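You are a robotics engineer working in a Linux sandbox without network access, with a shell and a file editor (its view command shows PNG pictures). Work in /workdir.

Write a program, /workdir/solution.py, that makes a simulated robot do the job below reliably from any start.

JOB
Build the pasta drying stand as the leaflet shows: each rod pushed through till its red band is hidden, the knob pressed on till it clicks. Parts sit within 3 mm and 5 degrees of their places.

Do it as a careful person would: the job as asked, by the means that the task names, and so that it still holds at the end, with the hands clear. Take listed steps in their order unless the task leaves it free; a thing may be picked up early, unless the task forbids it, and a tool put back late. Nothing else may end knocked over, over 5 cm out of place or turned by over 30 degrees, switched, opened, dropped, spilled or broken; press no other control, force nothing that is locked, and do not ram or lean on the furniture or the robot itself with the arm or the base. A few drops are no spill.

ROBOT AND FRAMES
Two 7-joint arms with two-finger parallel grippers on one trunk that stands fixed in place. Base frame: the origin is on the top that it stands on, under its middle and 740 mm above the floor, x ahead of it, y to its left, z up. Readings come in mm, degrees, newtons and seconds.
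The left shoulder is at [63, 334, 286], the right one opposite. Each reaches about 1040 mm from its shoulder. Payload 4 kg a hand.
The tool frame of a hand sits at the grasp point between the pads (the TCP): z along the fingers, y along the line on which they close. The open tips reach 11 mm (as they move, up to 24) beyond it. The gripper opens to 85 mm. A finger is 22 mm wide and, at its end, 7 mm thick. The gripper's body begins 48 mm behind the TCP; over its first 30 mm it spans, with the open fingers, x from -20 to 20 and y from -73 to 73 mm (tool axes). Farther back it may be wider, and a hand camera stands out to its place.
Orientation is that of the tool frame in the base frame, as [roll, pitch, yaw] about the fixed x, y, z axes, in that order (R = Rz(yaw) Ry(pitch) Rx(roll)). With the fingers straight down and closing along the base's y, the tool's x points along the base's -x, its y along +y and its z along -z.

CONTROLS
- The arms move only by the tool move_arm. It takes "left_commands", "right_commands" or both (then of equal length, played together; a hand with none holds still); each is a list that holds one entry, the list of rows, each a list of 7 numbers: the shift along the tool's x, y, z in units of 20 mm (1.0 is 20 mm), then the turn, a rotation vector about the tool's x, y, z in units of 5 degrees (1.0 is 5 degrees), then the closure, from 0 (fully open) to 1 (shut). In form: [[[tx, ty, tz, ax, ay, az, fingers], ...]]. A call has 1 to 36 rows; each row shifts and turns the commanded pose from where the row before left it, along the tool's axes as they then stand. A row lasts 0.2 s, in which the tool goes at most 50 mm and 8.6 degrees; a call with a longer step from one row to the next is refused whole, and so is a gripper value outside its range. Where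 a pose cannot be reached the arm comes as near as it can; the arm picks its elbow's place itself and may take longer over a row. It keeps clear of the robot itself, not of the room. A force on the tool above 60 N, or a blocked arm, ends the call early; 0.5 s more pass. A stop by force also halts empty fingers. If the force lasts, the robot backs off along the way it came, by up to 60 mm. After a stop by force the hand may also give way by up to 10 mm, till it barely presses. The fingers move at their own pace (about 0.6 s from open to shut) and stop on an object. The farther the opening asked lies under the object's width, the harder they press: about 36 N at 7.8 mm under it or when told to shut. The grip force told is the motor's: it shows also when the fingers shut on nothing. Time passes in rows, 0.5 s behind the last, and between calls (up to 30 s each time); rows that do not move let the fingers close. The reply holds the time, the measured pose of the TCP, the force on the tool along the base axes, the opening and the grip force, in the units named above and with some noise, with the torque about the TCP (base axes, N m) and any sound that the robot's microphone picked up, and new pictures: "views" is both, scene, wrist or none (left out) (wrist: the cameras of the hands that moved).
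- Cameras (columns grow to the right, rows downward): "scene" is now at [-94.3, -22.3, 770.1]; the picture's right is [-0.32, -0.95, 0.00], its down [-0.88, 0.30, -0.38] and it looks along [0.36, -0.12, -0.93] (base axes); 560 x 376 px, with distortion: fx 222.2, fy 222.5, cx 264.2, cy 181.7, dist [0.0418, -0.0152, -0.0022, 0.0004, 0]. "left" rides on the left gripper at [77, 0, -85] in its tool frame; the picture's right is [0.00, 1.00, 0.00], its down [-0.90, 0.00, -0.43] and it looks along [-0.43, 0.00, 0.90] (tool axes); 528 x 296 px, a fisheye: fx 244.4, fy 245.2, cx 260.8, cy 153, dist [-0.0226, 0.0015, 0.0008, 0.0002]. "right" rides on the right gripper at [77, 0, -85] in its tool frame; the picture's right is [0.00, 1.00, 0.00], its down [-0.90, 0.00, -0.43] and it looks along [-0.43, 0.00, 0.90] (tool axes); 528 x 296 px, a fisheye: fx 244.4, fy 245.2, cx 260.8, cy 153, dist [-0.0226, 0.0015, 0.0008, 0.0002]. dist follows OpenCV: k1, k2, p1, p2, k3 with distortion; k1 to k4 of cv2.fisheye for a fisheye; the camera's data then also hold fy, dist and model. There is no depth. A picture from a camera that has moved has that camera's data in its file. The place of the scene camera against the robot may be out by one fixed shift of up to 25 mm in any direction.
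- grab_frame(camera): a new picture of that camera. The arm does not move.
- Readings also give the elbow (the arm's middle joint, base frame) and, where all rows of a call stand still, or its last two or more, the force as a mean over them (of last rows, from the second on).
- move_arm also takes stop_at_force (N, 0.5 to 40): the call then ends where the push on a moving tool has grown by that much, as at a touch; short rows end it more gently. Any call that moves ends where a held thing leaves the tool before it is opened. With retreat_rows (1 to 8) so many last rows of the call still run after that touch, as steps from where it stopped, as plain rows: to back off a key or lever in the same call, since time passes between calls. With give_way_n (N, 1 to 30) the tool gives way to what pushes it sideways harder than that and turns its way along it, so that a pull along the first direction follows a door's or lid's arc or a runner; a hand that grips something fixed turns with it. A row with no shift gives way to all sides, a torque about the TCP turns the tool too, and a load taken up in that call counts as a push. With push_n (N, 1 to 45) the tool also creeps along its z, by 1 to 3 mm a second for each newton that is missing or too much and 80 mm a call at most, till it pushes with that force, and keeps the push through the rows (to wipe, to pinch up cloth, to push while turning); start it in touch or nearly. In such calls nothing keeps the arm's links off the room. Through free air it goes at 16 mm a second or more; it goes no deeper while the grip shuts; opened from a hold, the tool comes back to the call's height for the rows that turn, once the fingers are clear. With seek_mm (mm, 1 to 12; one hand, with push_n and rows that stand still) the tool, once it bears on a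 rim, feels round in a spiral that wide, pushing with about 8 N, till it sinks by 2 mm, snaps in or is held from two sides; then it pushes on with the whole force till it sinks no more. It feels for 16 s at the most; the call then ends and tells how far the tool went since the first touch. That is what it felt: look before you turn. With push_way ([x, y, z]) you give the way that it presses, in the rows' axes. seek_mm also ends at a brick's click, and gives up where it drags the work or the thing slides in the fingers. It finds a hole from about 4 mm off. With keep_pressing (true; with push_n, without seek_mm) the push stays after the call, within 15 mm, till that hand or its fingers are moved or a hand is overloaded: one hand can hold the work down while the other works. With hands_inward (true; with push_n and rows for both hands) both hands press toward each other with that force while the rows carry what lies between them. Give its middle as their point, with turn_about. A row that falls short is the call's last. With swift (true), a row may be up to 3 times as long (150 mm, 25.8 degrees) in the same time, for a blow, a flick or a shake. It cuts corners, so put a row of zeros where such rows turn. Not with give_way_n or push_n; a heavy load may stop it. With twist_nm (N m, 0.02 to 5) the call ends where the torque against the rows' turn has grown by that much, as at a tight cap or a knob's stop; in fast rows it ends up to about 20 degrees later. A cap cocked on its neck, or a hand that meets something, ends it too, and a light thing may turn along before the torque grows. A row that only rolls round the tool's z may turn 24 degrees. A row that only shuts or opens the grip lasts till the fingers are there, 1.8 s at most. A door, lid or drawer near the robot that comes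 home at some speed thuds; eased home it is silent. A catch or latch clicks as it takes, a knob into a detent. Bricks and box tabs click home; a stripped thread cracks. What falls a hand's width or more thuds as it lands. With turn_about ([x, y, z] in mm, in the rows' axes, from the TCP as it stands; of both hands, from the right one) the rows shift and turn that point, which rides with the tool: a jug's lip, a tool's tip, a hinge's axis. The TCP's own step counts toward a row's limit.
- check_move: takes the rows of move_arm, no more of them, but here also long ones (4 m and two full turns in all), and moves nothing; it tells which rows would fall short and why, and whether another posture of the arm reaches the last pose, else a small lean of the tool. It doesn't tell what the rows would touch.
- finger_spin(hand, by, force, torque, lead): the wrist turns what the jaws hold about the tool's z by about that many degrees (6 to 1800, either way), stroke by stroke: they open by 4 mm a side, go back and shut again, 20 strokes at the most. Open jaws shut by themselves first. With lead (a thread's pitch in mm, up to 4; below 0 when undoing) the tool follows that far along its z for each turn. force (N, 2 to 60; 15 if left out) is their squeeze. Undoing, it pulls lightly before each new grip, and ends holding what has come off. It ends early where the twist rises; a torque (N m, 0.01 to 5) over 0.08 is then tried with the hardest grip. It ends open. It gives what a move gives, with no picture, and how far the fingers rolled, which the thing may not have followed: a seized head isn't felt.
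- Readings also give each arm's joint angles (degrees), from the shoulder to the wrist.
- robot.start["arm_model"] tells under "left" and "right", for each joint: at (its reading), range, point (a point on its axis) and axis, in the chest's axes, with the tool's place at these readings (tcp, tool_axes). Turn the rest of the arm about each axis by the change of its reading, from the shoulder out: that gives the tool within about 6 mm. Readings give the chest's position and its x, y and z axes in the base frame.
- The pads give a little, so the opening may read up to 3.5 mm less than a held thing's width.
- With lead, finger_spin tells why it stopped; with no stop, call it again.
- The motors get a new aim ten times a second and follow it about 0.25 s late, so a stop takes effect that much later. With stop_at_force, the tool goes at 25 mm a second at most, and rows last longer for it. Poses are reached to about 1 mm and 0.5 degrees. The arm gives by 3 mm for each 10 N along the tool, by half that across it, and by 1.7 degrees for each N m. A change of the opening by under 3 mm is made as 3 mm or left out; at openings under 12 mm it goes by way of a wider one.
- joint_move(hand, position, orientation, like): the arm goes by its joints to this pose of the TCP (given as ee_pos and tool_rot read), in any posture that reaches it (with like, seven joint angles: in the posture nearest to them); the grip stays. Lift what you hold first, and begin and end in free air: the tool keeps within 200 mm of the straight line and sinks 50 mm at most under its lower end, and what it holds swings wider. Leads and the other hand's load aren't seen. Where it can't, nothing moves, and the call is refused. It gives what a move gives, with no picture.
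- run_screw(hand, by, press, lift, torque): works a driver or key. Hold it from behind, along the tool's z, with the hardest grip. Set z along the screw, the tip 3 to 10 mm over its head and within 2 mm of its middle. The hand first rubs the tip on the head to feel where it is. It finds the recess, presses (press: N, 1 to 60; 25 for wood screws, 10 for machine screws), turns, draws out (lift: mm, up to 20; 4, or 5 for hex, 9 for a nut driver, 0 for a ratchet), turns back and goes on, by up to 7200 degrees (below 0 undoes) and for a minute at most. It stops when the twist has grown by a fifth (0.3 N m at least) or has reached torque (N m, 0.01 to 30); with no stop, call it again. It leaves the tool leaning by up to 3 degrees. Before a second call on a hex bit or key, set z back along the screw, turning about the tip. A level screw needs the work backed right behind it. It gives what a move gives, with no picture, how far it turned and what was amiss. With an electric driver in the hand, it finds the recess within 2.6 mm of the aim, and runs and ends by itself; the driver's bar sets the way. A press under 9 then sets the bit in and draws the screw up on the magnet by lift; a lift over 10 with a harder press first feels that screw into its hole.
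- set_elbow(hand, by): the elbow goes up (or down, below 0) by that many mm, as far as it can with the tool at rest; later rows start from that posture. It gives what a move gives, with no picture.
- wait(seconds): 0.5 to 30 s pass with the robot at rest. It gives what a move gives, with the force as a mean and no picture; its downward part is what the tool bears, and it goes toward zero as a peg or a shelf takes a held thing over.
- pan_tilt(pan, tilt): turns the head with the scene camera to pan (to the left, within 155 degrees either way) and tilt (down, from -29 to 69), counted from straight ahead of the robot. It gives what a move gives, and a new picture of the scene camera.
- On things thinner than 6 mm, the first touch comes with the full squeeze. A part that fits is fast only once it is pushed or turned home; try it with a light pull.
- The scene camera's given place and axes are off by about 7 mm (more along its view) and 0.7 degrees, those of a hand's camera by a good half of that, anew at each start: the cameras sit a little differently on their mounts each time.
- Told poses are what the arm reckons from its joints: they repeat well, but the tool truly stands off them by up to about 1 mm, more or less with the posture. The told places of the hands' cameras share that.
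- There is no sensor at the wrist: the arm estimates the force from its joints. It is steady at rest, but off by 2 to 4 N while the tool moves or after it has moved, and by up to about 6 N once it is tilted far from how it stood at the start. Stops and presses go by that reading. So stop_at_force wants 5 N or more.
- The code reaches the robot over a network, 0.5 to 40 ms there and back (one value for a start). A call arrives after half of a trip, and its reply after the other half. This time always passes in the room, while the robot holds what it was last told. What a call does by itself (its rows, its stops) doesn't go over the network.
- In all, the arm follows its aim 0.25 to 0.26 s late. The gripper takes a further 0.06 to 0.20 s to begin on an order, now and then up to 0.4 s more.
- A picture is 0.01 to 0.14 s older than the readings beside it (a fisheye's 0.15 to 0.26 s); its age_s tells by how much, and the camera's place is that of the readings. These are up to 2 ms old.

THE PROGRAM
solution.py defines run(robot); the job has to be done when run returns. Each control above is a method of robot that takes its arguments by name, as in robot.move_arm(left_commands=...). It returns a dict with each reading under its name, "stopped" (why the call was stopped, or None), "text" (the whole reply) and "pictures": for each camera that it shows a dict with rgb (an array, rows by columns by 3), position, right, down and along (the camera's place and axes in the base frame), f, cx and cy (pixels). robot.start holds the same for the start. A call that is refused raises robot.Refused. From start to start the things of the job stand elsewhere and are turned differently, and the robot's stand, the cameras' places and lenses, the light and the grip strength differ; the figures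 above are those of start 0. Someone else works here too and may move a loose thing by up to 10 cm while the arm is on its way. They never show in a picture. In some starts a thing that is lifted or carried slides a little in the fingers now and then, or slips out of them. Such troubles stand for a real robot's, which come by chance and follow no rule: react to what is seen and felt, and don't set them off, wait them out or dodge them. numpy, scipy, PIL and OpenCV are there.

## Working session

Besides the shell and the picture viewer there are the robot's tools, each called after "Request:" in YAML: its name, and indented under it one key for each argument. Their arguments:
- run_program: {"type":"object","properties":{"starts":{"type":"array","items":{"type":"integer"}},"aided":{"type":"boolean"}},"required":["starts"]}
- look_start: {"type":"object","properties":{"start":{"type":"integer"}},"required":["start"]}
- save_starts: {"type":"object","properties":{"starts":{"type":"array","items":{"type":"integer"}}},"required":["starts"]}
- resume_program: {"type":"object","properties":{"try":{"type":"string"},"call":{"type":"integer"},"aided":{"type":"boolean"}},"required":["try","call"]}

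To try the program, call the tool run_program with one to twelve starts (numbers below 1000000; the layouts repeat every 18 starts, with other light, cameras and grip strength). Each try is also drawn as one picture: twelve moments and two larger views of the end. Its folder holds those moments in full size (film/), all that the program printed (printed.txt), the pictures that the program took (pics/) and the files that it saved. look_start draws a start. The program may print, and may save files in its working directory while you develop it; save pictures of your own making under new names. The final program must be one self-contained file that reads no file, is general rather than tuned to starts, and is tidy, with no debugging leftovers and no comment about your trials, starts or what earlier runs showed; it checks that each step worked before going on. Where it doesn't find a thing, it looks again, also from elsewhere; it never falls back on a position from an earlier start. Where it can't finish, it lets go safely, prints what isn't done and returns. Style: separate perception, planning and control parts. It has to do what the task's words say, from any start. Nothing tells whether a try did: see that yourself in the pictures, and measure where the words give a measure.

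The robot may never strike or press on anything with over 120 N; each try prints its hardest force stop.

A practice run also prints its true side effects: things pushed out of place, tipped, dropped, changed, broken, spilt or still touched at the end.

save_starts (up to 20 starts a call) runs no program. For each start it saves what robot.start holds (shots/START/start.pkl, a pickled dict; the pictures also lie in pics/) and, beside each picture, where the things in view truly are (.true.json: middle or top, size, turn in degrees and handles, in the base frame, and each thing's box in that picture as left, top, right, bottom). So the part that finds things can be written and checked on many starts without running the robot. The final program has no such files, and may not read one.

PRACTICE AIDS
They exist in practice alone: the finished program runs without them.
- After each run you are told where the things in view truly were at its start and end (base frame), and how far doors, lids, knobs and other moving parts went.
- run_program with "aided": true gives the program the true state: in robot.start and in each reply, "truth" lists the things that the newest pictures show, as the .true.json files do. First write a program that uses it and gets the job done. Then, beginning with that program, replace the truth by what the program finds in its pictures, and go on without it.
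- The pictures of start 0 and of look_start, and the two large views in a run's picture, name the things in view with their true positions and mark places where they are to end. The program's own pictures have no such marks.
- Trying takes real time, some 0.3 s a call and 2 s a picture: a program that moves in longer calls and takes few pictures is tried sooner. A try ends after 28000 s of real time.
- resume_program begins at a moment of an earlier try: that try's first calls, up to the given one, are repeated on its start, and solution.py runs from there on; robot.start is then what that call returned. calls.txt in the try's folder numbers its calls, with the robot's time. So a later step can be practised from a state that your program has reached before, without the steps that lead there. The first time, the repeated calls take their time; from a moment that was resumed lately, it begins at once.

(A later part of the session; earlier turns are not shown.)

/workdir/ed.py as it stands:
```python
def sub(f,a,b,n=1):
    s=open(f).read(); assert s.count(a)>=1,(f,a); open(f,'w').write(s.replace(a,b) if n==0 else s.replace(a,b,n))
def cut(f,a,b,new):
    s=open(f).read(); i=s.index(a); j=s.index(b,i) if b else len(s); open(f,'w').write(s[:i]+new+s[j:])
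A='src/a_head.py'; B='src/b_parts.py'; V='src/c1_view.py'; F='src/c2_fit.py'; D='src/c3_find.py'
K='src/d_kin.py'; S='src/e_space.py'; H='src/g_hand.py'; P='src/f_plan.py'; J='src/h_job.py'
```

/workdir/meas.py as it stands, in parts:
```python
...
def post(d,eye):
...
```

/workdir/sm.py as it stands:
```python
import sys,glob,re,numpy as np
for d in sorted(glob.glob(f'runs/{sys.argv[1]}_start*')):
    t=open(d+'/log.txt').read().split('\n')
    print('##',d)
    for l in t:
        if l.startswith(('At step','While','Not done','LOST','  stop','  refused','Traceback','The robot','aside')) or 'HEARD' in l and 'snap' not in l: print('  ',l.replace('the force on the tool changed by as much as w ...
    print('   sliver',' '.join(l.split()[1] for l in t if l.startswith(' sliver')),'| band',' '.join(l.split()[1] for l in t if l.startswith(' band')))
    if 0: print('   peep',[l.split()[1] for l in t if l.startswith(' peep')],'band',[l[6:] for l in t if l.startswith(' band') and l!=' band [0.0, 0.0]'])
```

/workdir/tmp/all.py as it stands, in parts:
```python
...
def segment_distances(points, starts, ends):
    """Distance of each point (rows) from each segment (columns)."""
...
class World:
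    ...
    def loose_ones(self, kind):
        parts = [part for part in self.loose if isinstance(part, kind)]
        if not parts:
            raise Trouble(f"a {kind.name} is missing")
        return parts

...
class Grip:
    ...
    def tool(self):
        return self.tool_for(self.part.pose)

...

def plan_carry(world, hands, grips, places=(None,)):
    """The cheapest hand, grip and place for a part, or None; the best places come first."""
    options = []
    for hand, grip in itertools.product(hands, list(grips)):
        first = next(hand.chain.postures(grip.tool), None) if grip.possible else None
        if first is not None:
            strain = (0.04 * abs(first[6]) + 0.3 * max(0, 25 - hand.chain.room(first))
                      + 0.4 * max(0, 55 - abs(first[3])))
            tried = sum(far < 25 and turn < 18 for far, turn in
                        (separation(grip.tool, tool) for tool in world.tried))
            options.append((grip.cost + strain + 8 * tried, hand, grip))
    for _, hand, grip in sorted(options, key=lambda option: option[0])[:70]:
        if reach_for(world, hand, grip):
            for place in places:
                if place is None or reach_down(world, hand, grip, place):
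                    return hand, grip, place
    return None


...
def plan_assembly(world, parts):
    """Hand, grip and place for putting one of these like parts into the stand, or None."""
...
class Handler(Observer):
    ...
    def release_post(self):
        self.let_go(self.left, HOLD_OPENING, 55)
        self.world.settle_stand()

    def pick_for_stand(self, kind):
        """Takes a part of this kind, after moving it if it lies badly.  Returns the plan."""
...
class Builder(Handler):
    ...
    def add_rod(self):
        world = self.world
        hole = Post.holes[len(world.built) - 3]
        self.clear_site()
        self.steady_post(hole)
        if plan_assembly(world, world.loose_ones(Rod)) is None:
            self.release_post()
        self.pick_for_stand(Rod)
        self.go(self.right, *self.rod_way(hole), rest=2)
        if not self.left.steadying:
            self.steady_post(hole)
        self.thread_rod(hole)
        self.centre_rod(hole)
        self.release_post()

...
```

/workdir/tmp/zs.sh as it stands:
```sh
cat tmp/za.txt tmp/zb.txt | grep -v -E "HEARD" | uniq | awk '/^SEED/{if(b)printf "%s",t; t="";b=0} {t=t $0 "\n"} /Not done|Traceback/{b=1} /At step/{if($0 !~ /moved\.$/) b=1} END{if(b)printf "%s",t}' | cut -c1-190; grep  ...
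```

Request:
run_program:
  starts: [163,171,172,178]

```text
start 163: the program ran to its end; ended at 1006 s after 613 calls; force stops 0; side effects: none; picture: runs/039_start163/film.png
truly, at the start (base frame, mm): lower foot bar middle [312.0, 63.0, 15.0], turned -90.0 degrees; upper foot bar middle [142.0, 489.0, 15.0], turned 4.0 degrees; drilled post middle [269.0, 412.0, 27.0], turned 90.0 degrees; drying rod middle [275.0, -407.0, 18.0], turned 180.0 degrees; drying rod middle [275.0, -377.0, 18.0], turned 180.0 degrees; drying rod middle [275.0, -348.0, 18.0], turned 180.0 degrees; drying rod middle [315.0, -486.0, 6.0], turned 169.0 degrees; drying rod middle [275.0, -291.0, 18.0], turned 180.0 degrees; drying rod middle [275.0, -262.0, 18.0], turned 180.0 degrees; drying rod middle [275.0, -233.0, 18.0], turned 180.0 degrees; drying rod middle [152.0, -97.0, 6.0], turned -180.0 degrees; drying rod middle [403.0, 17.0, 6.0], turned -105.0 degrees; acorn knob middle [228.0, 153.0, 17.0], turned 142.0 degrees
truly, at the end (base frame, mm): lower foot bar middle [241.0, 4.0, 15.0], turned -20.0 degrees; upper foot bar middle [241.0, 4.0, 15.0], turned 70.0 degrees; drilled post middle [241.0, 4.0, 174.0], turned -22.0 degrees; drying rod middle [241.0, 4.0, 271.0], turned 98.0 degrees; drying rod middle [242.0, 4.0, 251.0], turned 78.0 degrees; drying rod middle [242.0, 4.0, 231.0], turned 58.0 degrees; drying rod middle [242.0, 5.0, 291.0], turned 118.0 degrees; drying rod middle [241.0, 5.0, 211.0], turned 38.0 degrees; drying rod middle [241.0, 4.0, 171.0], turned -2.0 degrees; drying rod middle [241.0, 5.0, 151.0], turned -21.0 degrees; drying rod middle [241.0, 5.0, 311.0], turned 138.0 degrees; drying rod middle [242.0, 4.0,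 191.0], turned -161.0 degrees; acorn knob middle [241.0, 4.0, 353.0], turned 147.0 degrees
At step 4: the rod has slipped in the fingers.
The stand is built.

start 171: the program ran to its end; ended at 907 s after 556 calls; force stops 0; side effects: none; picture: runs/039_start171/film.png
truly, at the start (base frame, mm): lower foot bar middle [232.0, 39.0, 15.0], turned -23.0 degrees; upper foot bar middle [314.0, 290.0, 15.0], turned -178.0 degrees; drilled post middle [269.0, 412.0, 27.0], turned 90.0 degrees; drying rod middle [252.0, -533.0, 6.0], turned -159.0 degrees; drying rod middle [184.0, -91.0, 6.0], turned -168.0 degrees; drying rod middle [275.0, -348.0, 18.0], turned 180.0 degrees; drying rod middle [275.0, -319.0, 18.0], turned 180.0 degrees; drying rod middle [275.0, -291.0, 18.0], turned 180.0 degrees; drying rod middle [275.0, -262.0, 18.0], turned 180.0 degrees; drying rod middle [275.0, -233.0, 18.0], turned 180.0 degrees; drying rod middle [275.0, -204.0, 18.0], turned 180.0 degrees; drying rod middle [275.0, -175.0, 18.0], turned 180.0 degrees; acorn knob middle [278.0, 203.0, 17.0], turned 99.0 degrees
truly, at the end (base frame, mm): lower foot bar middle [291.0, -19.0, 15.0], turned -30.0 degrees; upper foot bar middle [291.0, -19.0, 15.0], turned 60.0 degrees; drilled post middle [291.0, -19.0, 174.0], turned -31.0 degrees; drying rod middle [292.0, -19.0, 291.0], turned 109.0 degrees; drying rod middle [291.0, -19.0, 311.0], turned -51.0 degrees; drying rod middle [291.0, -18.0, 271.0], turned 90.0 degrees; drying rod middle [292.0, -19.0, 231.0], turned 49.0 degrees; drying rod middle [291.0, -19.0, 251.0], turned 70.0 degrees; drying rod middle [291.0, -19.0, 211.0], turned 30.0 degrees; drying rod middle [292.0, -19.0, 191.0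], turned 9.0 degrees; drying rod middle [292.0, -20.0, 171.0], turned -11.0 degrees; drying rod middle [292.0, -19.0, 151.0], turned -31.0 degrees; acorn knob middle [291.0, -19.0, 353.0], turned -3.0 degrees
The stand is built.

start 172: the program ran to its end; ended at 1020 s after 579 calls; force stops 0; side effects: none; picture: runs/039_start172/film.png
truly, at the start (base frame, mm): lower foot bar middle [359.0, -249.0, 15.0], turned 102.0 degrees; upper foot bar middle [181.0, 78.0, 15.0], turned 180.0 degrees; drilled post middle [219.0, 162.0, 27.0], turned 90.0 degrees; drying rod middle [225.0, -657.0, 18.0], turned 180.0 degrees; drying rod middle [126.0, -745.0, 6.0], turned -19.0 degrees; drying rod middle [225.0, -598.0, 18.0], turned 180.0 degrees; drying rod middle [225.0, -569.0, 18.0], turned 180.0 degrees; drying rod middle [225.0, -541.0, 18.0], turned 180.0 degrees; drying rod middle [225.0, -512.0, 18.0], turned 180.0 degrees; drying rod middle [64.0, -168.0, 6.0], turned -34.0 degrees; drying rod middle [247.0, -239.0, 6.0], turned -88.0 degrees; drying rod middle [225.0, -425.0, 18.0], turned 180.0 degrees; acorn knob middle [317.0, -68.0, 17.0], turned -120.0 degrees
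truly, at the end (base frame, mm): lower foot bar middle [277.0, -89.0, 15.0], turned 146.0 degrees; upper foot bar middle [277.0, -89.0, 15.0], turned 56.0 degrees; drilled post middle [277.0, -89.0, 174.0], turned -36.0 degrees; drying rod middle [277.0, -88.0, 271.0], turned 84.0 degrees; drying rod middle [276.0, -89.0, 311.0], turned -56.0 degrees; drying rod middle [277.0, -88.0, 251.0], turned 64.0 degrees; drying rod middle [277.0, -89.0, 211.0], turned 24.0 degrees; drying rod middle [277.0, -88.0, 231.0], turned 44.0 degrees; drying rod middle [278.0, -89.0, 191.0], turned 4.0 degrees; drying rod middle [278.0, -88.0, 151.0], turned 144.0 degrees; drying rod middle [278.0, -88.0, 291.0], turned -76.0 degrees; drying rod middle [278.0, -88.0, 171.0], turned -16.0 degrees; acorn knob middle [277.0, -89.0, 353.0], turned 176.0 degrees; brood frame middle [135.0, 711.0, 65.0], turned 90.0 degrees
At step 1: the fingers met something at the lower foot bar.
The stand is built.

start 178: the program ran to its end; ended at 1073 s after 626 calls; force stops 0; side effects: none; picture: runs/039_start178/film.png
truly, at the start (base frame, mm): lower foot bar middle [156.0, -182.0, 15.0], turned -92.0 degrees; upper foot bar middle [236.0, 31.0, 15.0], turned 176.0 degrees; drilled post middle [219.0, 162.0, 27.0], turned 90.0 degrees; drying rod middle [225.0, -657.0, 18.0], turned 180.0 degrees; drying rod middle [225.0, -626.0, 18.0], turned -180.0 degrees; drying rod middle [225.0, -597.0, 18.0], turned -180.0 degrees; drying rod middle [225.0, -568.0, 18.0], turned -180.0 degrees; drying rod middle [244.0, -765.0, 6.0], turned -160.0 degrees; drying rod middle [225.0, -512.0, 18.0], turned 180.0 degrees; drying rod middle [225.0, -483.0, 18.0], turned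 180.0 degrees; drying rod middle [225.0, -454.0, 18.0], turned 180.0 degrees; drying rod middle [244.0, -250.0, 6.0], turned 80.0 degrees; acorn knob middle [314.0, -101.0, 17.0], turned -71.0 degrees; leaflet middle [-136.0, -609.0, 133.0], turned 110.0 degrees
truly, at the end (base frame, mm): lower foot bar middle [277.0, -101.0, 15.0], turned -32.0 degrees; upper foot bar middle [277.0, -101.0, 15.0], turned -122.0 degrees; drilled post middle [277.0, -101.0, 174.0], turned -34.0 degrees; drying rod middle [277.0, -100.0, 251.0], turned 67.0 degrees; drying rod middle [277.0, -100.0, 291.0], turned 107.0 degrees; drying rod middle [277.0, -100.0, 271.0], turned 85.0 degrees; drying rod middle [278.0, -100.0, 231.0], turned 44.0 degrees; drying rod middle [278.0, -100.0, 311.0], turned 126.0 degrees; drying rod middle [277.0, -101.0, 211.0], turned 27.0 degrees; drying rod middle [277.0, -101.0, 191.0], turned 7.0 degrees; drying rod middle [278.0, -101.0, 171.0], turned -14.0 degrees; drying rod middle [277.0, -101.0, 151.0], turned 146.0 degrees; acorn knob middle [277.0, -101.0, 353.0], turned -111.0 degrees; brood frame middle [135.0, 711.0, 65.0], turned 90.0 degrees
At step 1: the right arm was stopped on its way (stopped in row 5 (right hand): the held thing left the tool; the commanded pose is now the measured one).
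LOST knob [ 363.2 -232.    87.4]
At step 9: the rod did not come along.
LOST rod [ 342.9 -600.5   96.8]
The stand is built.
```

```bash
cd /workdir && python3 sm.py 039; grep -B8 -A4 -E "^At step" runs/039_start163/log.txt runs/039_start172/log.txt runs/039_start178/log.txt -h | cut -c1-170; for s in 163 171 172 178; do echo $s; grep -A4 "^aside rod" runs/039_start$s/log.txt | cut -c1-100; done; bash tmp/zs.sh
```

```text
## runs/039_start163
   aside rod [ 204. -522.    6.]
     stop right stopped in row 3 (right hand): F 2.37 0.25 [-1.2 -0.7  0.9] 12.0 74.7
   aside knob [288. 258.  17.]
     stop left stopped in row 6 (left hand): F 15.36 0.42 [0.6 0.7 0.8] 50.0 166.7
   At step 4: the rod has slipped in the fingers.
     stop left None 16.99 0.11 [0.5 0.6 1.3] 58.0 597.5
     stop right stopped in row 9 (right hand): F 9.04 0.41 [-0.4 -1.4 -0.2] 11.6 700.8
   sliver 1.2 1.82 1.55 1.18 0.88 0.94 0.33 0.57 1.26 1.35 | band 0.68 2.05 1.86 1.16 1.56 1.65 0.68 1.75 1.66
## runs/039_start171
   aside rod [192. 150.   6.]
     stop left stopped in row 3 (left hand): F 1.59 0.35 [-2.8  1.3  2.2] 12.1 75.9
   aside knob [408. 210.  17.]
     stop right stopped in row 9 (right hand): F 7.4 0.18 [ 1.1  0.  -0.4] 11.7 776.2
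     stop right stopped in row 7 (right hand): F 10.36 0.17 [ 1.5  1.1 -0.3] 11.7 786.6
   sliver 1.37 2.02 1.3 0.9 1.28 0.96 1.54 1.15 0.76 | band 1.26 2.03 1.47 0.79 1.98 1.01 1.56 1.91 0.71
## runs/039_start172
   aside rod [ 252. -750.    6.]
   aside knob [ 300. -354.   17.]
     stop right stopped in row 3 (right hand): F 2.1 0.23 [-0.2  0.6  0.2] 33.5 103.3
     stop left stopped in row 11 (left hand): F 19.78 0.26 [ 0.7 -2.6  1.7] 74.5 117.5
     stop left stopped in row 3 (left hand): F 19.29 0.4 [-1.4  0.9  0.1] 74.5 118.6
   At step 1: the fingers met something at the lower foot bar.
   aside rod [ 264. -282.    6.]
     stop right stopped in row 8 (right hand): F 8.0 0.36 [-0.7 -0.1 -0.6] 11.9 379.9
   sliver 1.2 1.91 1.39 0.46 1.05 1.19 1.48 1.51 0.79 | band 0.91 1.89 1.63 0.76 1.07 1.07 1.72 1.77 1.44
## runs/039_start178
   aside rod [252. 102.   6.]
   aside knob [ 360. -354.   17.]
     stop right stopped in row 5 (right hand): the held thing left the tool; the commanded pose is now the measured one 119.23 20.42 [-1.2  2.9  0.1] 23.
   At step 1: the right arm was stopped on its way (stopped in row 5 (right hand): the held thing left the tool; the commanded pose is now the measured o
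   LOST knob [ 363.2 -232.    87.4]
   aside knob [ 360. -354.   17.]
     stop right stopped in row 8 (right hand): F 8.83 0.44 [-0.9  0.7  0.1] 11.6 492.1
     stop right stopped in row 5 (right hand): the held thing left the tool; the commanded pose is now the measured one 0.52 0.06 [-1.   1.4  1.4] 0.0 66
   At step 9: the rod did not come along.
   LOST rod [ 342.9 -600.5   96.8]
   aside rod [ 276. -414.    6.]
     stop right stopped in row 3 (right hand): F 5.27 0.09 [-0.4  0.7  0.4] 11.6 716.4
     refused right [ 46.  11.  58.  96.  -1.  70. -48.] 80.0
   sliver 1.62 2.13 1.63 1.05 1.22 1.92 1.42 1.57 1.23 1.5 | band 1.42 2.03 1.23 1.29 1.91 1.29 1.58 1.32 2.2
  swing left [69. 34. 12. 97. 17.  5. 32.] None
  swing left [ 82.  34.  14. 100.  -6.  21.  42.] None
 post [ 2.54 -0.03  0.09] [ 0.04  0.11 -0.51] 94/108 0/15 68/70
 post [0.16 0.04 0.18] [ 0.06 -0.34  0.66] 61/79 0/3 53/65
take rod right [403.  16.   8.] 2.37 36 280.7
check rod [-0.22  2.82 -0.37] 78/80 14/14 10/10
 hold [ 0.   -0.29  0.01  0.11  0.63  0.06] 15/34 0/7 0/5 11.6
 hold [ 3.28 -4.43  3.04  5.27 10.19  2.12] 5/40 0/13 0/1 11.6
At step 4: the rod has slipped in the fingers.
== TROUBLE 1 at 293.6
  swing left [ 69. -10.  87. 119. -11.  74. 110.] None
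  swing left [ 82. -13.  73. 120.   3.  67.  28.] None
  swing left [ 93. -13.  62. 120.  14.  61. -37.] None
--
take knob right [319. -65.  17.] 1.13 60 81.1
check knob [-0.35  0.54  0.05] 44/44
  stop right stopped in row 3 (right hand): the force on the tool changed by as much as was asked; the commanded pose now lies on the row's line, as far along as the tool
check knob [ 2.92 -6.67  0.21] 40/40
take lower foot bar left [ 359. -249.   15.] 0.0 74 106.5
check lower foot bar [-0.12  0.21 -0.  ] 86/88 28/28
  stop left stopped in row 11 (left hand): the force on the tool changed by as much as was asked; the commanded pose now lies on the row's line, as far along as the tool 
  stop left stopped in row 3 (left hand): the force on the tool changed by as much as was asked; the commanded pose now lies on the row's line, as far along as the tool g
At step 1: the fingers met something at the lower foot bar.
== TROUBLE 1 at 119.8
  swing left [ 36.  33. -10.  77.  -1.  87.  85.] None
  swing left [ 24.  18.   0.  88. -16. 102. 148.] None
found [('lower', 379, -156, 15, 0.83), ('upper', 181, 77, 15, 0.83), ('post', 218, 161, 27, 0.89), ('rod', 224, -541, 16, 0.97), ('rod', 225, -512, 18, 0.97), ('rod', 224
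--
check rod [ 0.04 -0.21 -0.07] 47/54 7/7 10/10
 hold [ 0.09  0.15  0.07 -0.03 -0.03  0.11] 33/35 10/10 11.9
 hold [-1.27 -0.32 -0.51  0.07 -0.27 -0.05] 34/34 10/10 11.9
check rod [ 0.48  3.57 -0.02] 54/54 7/7 10/10
aside knob [ 360. -354.   17.]
take knob right [313. -98.  17.] 1.8 60 77.8
check knob [-0.35  1.03  0.26] 39/42
  stop right stopped in row 5 (right hand): the held thing left the tool; the commanded pose is now the measured one 119.23 20.42 [-1.2  2.9  0.1] 23.2 99.5
At step 1: the right arm was stopped on its way (stopped in row 5 (right hand): the held thing left the tool; the commanded pose is now the measured one).
== TROUBLE 1 at 99.5
LOST knob [ 363.2 -232.    87.4]
  swing right [ -3.  27.  -9. 102.  25.  75. -56.] None
  swing right [ -27.   22.   -1.   85.   17.   99. -135.] None
--
 band 1.91
== step 8 done at 635.6 cpu 103
steady -20.92 [ 274.99 -101.68  300.16] 165.75 -0.64
 post [-0.14  0.83  0.23] [-0.02  0.02 -0.3 ] 54/68 48/56
 post [-0.02  0.46  0.76] [ 0.07 -0.11  0.82] 35/54 40/56
take rod right [ 224. -598.   16.] 21.43 22 653.0
check rod [-0.15 -1.22  0.77] 51/51 7/7 10/10
  stop right stopped in row 5 (right hand): the held thing left the tool; the commanded pose is now the measured one 0.52 0.06 [-1.   1.4  1.4] 0.0 664.9
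At step 9: the rod did not come along.
== TROUBLE 2 at 664.9
LOST rod [ 342.9 -600.5   96.8]
feet [-2.69  0.84 -0.   -0.    0.    1.49] 0.93
found [('rod', 225, -658, 18, 0.94), ('rod', 244, -765, 11, 0.87), ('rod', 225, -621, 20, 0.86), ('rod', 225, -599, 18, 0.82), ('knob', 358, -362, 17, 0.95)]
163
aside rod [ 204. -522.    6.]
take rod right [152. -98.   6.] 6.08 36 24.3
check rod [-0.46  0.2  -0.25] 80/80 14/14 10/10
 hold [ 0.53  0.47 -0.9   0.33  0.38  0.3 ] 69/74 7/7 9/10 12.0
 hold [ 0.69  0.18 -0.8  -0.06  0.2  -0.01] 69/75 7/7 10/10 12.0
171
aside rod [192. 150.   6.]
take rod left [184. -91.   7.] 2.7 36 24.2
check rod [-0.68 -1.9  -0.29] 56/56 7/7 10/10
 hold [-0.16  1.4   0.05  0.32  0.15  0.46] 27/33 6/7 10/10 12.1
 hold [-0.01  0.29  0.27 -0.05 -0.24  0.01] 29/36 7/7 10/10 12.1
172
aside rod [ 252. -750.    6.]
take rod right [ 248. -239.    8.] 2.35 36 24.0
check rod [-1.75  0.74  0.1 ] 49/60 7/7 10/10
 hold [-0.19  1.28  1.45 -0.06  0.77 -0.18] 29/36 10/10 11.9
 hold [-0.98  0.14 -0.94  0.03 -0.63 -0.05] 33/38 10/10 11.9
--
aside rod [ 264. -282.    6.]
take rod left [  64. -168.    7.] 1.42 36 271.6
  swing left [ 94.  35.   3.  96.  -4.  50. -51.] None
  swing left [ 94.  34.   0.  97.  -0.  49. -59.] None
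check rod [-0.55 -0.79 -0.32] 56/56 7/7 10/10
178
aside rod [252. 102.   6.]
take rod left [ 245. -250.    7.] 1.48 36 24.7
check rod [ 0.04 -0.21 -0.07] 47/54 7/7 10/10
 hold [ 0.09  0.15  0.07 -0.03 -0.03  0.11] 33/35 10/10 11.9
 hold [-1.27 -0.32 -0.51  0.07 -0.27 -0.05] 34/34 10/10 11.9
--
aside rod [ 276. -414.    6.]
take rod right [ 225. -621.   20.] 9.0 22 694.9
check rod [ 0.13 -0.04  0.3 ] 66/66 7/7 10/10
 hold [ 0.25  0.75 -0.87 -0.17 -1.51  0.15] 20/27 7/7 11.6
 hold [ 0.36 -0.54  0.03  0.08 -0.06  0.1 ] 19/28 7/7 11.6
SEED 55
  layout 17 [('upper', 252, -29), ('lower', 254, 298), ('knob', 239, -243), ('rod', 148, -207), ('rod', 104, -763), ('rod', 114, -714)]
   site [ 279. -120.    0.]
   aside knob [ 360. -366.   17.]
   aside upper foot bar [228.  66.  15.]
   aside rod [228.  66.   6.]
At step 13: the left arm has no free path to [ 315. -353.  105.].
The stand is built.
  time 787 calls 383 pics 168 swings 15 cpu 79
SEED 58
  layout 9 [('upper', 387, 127), ('lower', 123, 203), ('knob', 213, -387), ('rod', 227, -2), ('rod', 313, -481), ('rod', 307, 17)]
   site [276. -21.   0.]
   aside rod [192. 162.   6.]
   aside rod [ 324. -522.    6.]
   aside knob [ 288. -414.   17.]
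  moved upper foot bar [344. 190.  15.]
At step 2: moved.
  moved rod [ 200. -145.    6.]
At step 5: moved.
   aside rod [444. -66.   6.]
At step 13: the left arm has no free path to [ 262. -393.  110.].
The stand is built.
  time 902 calls 431 pics 186 swings 22 cpu 49
SEED 59
  layout 14 [('upper', 217, -151), ('lower', 282, 266), ('knob', 200, -332), ('rod', 170, -730), ('rod', 159, -19), ('rod', 405, -333)]
   site [279. -90.   0.]
   aside rod [252.  90.   6.]
   aside upper foot bar [ 228. -270.   15.]
  moved rod [ 280. -374.    6.]
At step 7: moved.
At step 13: the left arm has no free path to [ 200. -332.  116.].
The stand is built.
  time 843 calls 399 pics 178 swings 16 cpu 44
SEED 69
  layout 0 [('lower', 312, -25), ('upper', 327, -245), ('knob', 412, -153), ('rod', 182, -23), ('rod', 279, -66)]
   site [ 378. -108.    0.]
   aside knob [ 456. -354.   17.]
   aside rod [120.   6.   6.]
At step 8: the right arm has no free path to [132. 115. 115.].
  moved rod [98. 36.  6.]
At step 8: moved.
At step 8: the right arm has no free path to [ 51. 155. 115.].
At step 8: the right arm has no free path to [132. 115. 115.].
At step 9: the right arm has no free path to [ 51. 155. 115.].
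At step 9: the right arm has no free path to [132. 115. 115.].
At step 9: the right arm has no free path to [ 51. 155. 115.].
At step 9: the right arm has no free path to [132. 115. 115.].
At step 10: the right arm has no free path to [ 51. 155. 115.].
At step 10: the right arm has no free path to [132. 115. 115.].
At step 10: the right arm has no free path to [ 51. 155. 115.].
At step 10: the right arm has no free path to [132. 115. 115.].
At step 10: the right arm has no free path to [ 51. 155. 115.].
At step 11: the right arm has no free path to [ 51. 155. 115.].
At step 11: the right arm has no free path to [132. 115. 115.].
At step 11: the right arm has no free path to [ 51. 155. 115.].
At step 11: the right arm has no free path to [ 495. -430.  353.].
At step 11: the right arm has no free path to [132. 115. 115.].
At step 11: the right arm has no free path to [ 51. 155. 115.].
At step 11: the right arm has no free path to [ 495. -430.  353.].
At step 11: the right arm has no free path to [132. 115. 115.].
At step 11: the right arm has no free path to [ 51. 155. 115.].
At step 11: the right arm has no free path to [ 495. -430.  353.].
At step 11: the right arm has no free path to [132. 115. 115.].
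At step 11: the right arm has no free path to [ 51. 155. 115.].
At step 11: the right arm has no free path to [ 495. -430.  353.].
Not done: rod: 2 of 9 not fitted; knob: 1 of 1 not fitted; the rods were not all seen to be centred; the knob has not clicked.
  time 1880 calls 906 pics 342 swings 94 cpu 235
tmp/za.txt:22
tmp/zb.txt:0
tmp/za.txt:1
tmp/zb.txt:0
```

```bash
cd /workdir && bash tmp/zs.sh | sed -n '/SEED 69/,$p' | sed -n '/cpu 235/,$p'; pkill -f fuzz.py; cat > tmp/e1.py <<'EOF'
from ed import *
sub(P,'''def plan_carry(world, hands, grips, places=(None,)):''','''def detour(world, hand, tool):
    """The cost of reaching past the standing post."""
    ends = np.array([[hand.chain.shoulder], [tool[:3, 3]]]) * [1, 1, 0]
    return 0.1 * max(0.0, 220 - segment_distances(world.site, *ends)[0]) if len(world.built) > 2 else 0.0


def plan_carry(world, hands, grips, places=(None,)):''')
sub(P,'''                      + 0.4 * max(0, 55 - abs(first[3])))
''','''                      + 0.4 * max(0, 55 - abs(first[3])) + (len(hands) > 1) * detour(world, hand, grip.tool))
''')
sub(J,'''        if plan_assembly(world, world.loose_ones(Rod)) is None:
            self.release_post()
        self.pick_for_stand(Rod)''','''        if world.tried or plan_assembly(world, world.loose_ones(Rod)) is None:
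            self.release_post()     # the left arm may be in the way
        self.pick_for_stand(Rod)''')
EOF
PYTHONPATH=. python3 tmp/e1.py; grep -n "world.tried" src/*.py
```

```text
  time 1880 calls 906 pics 342 swings 94 cpu 235
tmp/za.txt:22
tmp/zb.txt:0
tmp/za.txt:1
tmp/zb.txt:0
src/f_plan.py:254:                        (separation(grip.tool, tool) for tool in world.tried))
src/h_job.py:178:        self.world.tried.append(grip.tool)
src/h_job.py:319:            self.put_aside(parts[len(world.tried) % len(parts)])
src/h_job.py:594:        if world.tried or plan_assembly(world, world.loose_ones(Rod)) is None:
src/h_job.py:621:        self.world.tried.append(tool)
src/h_job.py:735:                world.tried = world.tried if len(world.built) == count else []
```

```bash
cd /workdir && ls && cat mk.py && cat tmp/zs.sh && wc -l src/*.py
```

```text
__pycache__
c1.py
cn.py
data.py
dev.py
ed.py
fake.py
fuzz.py
lib0.py
m1.py
m2.py
meas.py
mk.py
mont.py
ov.py
pics
pk.py
runs
shots
sm.py
solution.py
src
src_v1
src_v2
src_v3
start0
t1.py
t10.py
t11.py
t12.py
t13.py
t14.py
t2.py
t3.py
t4.py
t5.py
t6.py
t7.py
t8.py
t9.py
tmp
tr.py
tr2.py
v1.py
"""python3 mk.py final|dev : writes solution.py"""
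import sys,glob,re,ast
src=''.join(open(f).read() for f in sorted(glob.glob('/workdir/src/*.py')))
out=[l for l in src.split('\n') if not re.match(r'\s*(debug(_\w+)?\(|self\.views = )',l) and not l.endswith('# dev')]
text=re.sub(r'\n{4,}','\n\n\n','\n'.join(out))
text=re.sub(r'([^\n])\n\n(# =====)',r'\1\n\n\n\2',text).replace('"""\n\n\nimport','"""\nimport')
ast.parse(text); assert 'debug' not in text
open('/workdir/tmp/final.py','w').write(text)
if sys.argv[1]=='final': open('/workdir/solution.py','w').write(text)
elif sys.argv[1]=='dev':
    import time
    # frozen copy, so that the sources may be edited while a batch runs
    d=open('/workdir/dev.py').read().replace("''.join(open(f).read() for f in sorted(glob.glob('/workdir/src/*.py')))",repr(src)).replace("open('/workdir/tmp/all.py','w').write(_src)","")
    open('/workdir/solution.py','w').write(d); open('/workdir/tmp/all.py','w').write(src)
print(len(text.split('\n')),'lines; long:',[i+1 for i,l in enumerate(text.split('\n')) if len(l)>112])
cat tmp/za.txt tmp/zb.txt | grep -v -E "HEARD" | uniq | awk '/^SEED/{if(b)printf "%s",t; t="";b=0} {t=t $0 "\n"} /Not done|Traceback/{b=1} /At step/{if($0 !~ /moved\.$/) b=1} END{if(b)printf "%s",t}' | cut -c1-190; grep -c "stand is built" tmp/za.txt tmp/zb.txt; grep -c "Not done" tmp/za.txt tmp/zb.txt
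   117 src/a_head.py
   220 src/b_parts.py
   101 src/c1_view.py
   245 src/c2_fit.py
   328 src/c3_find.py
   101 src/d_kin.py
   197 src/e_space.py
   521 src/f_plan.py
   207 src/g_hand.py
   767 src/h_job.py
  2804 total
```

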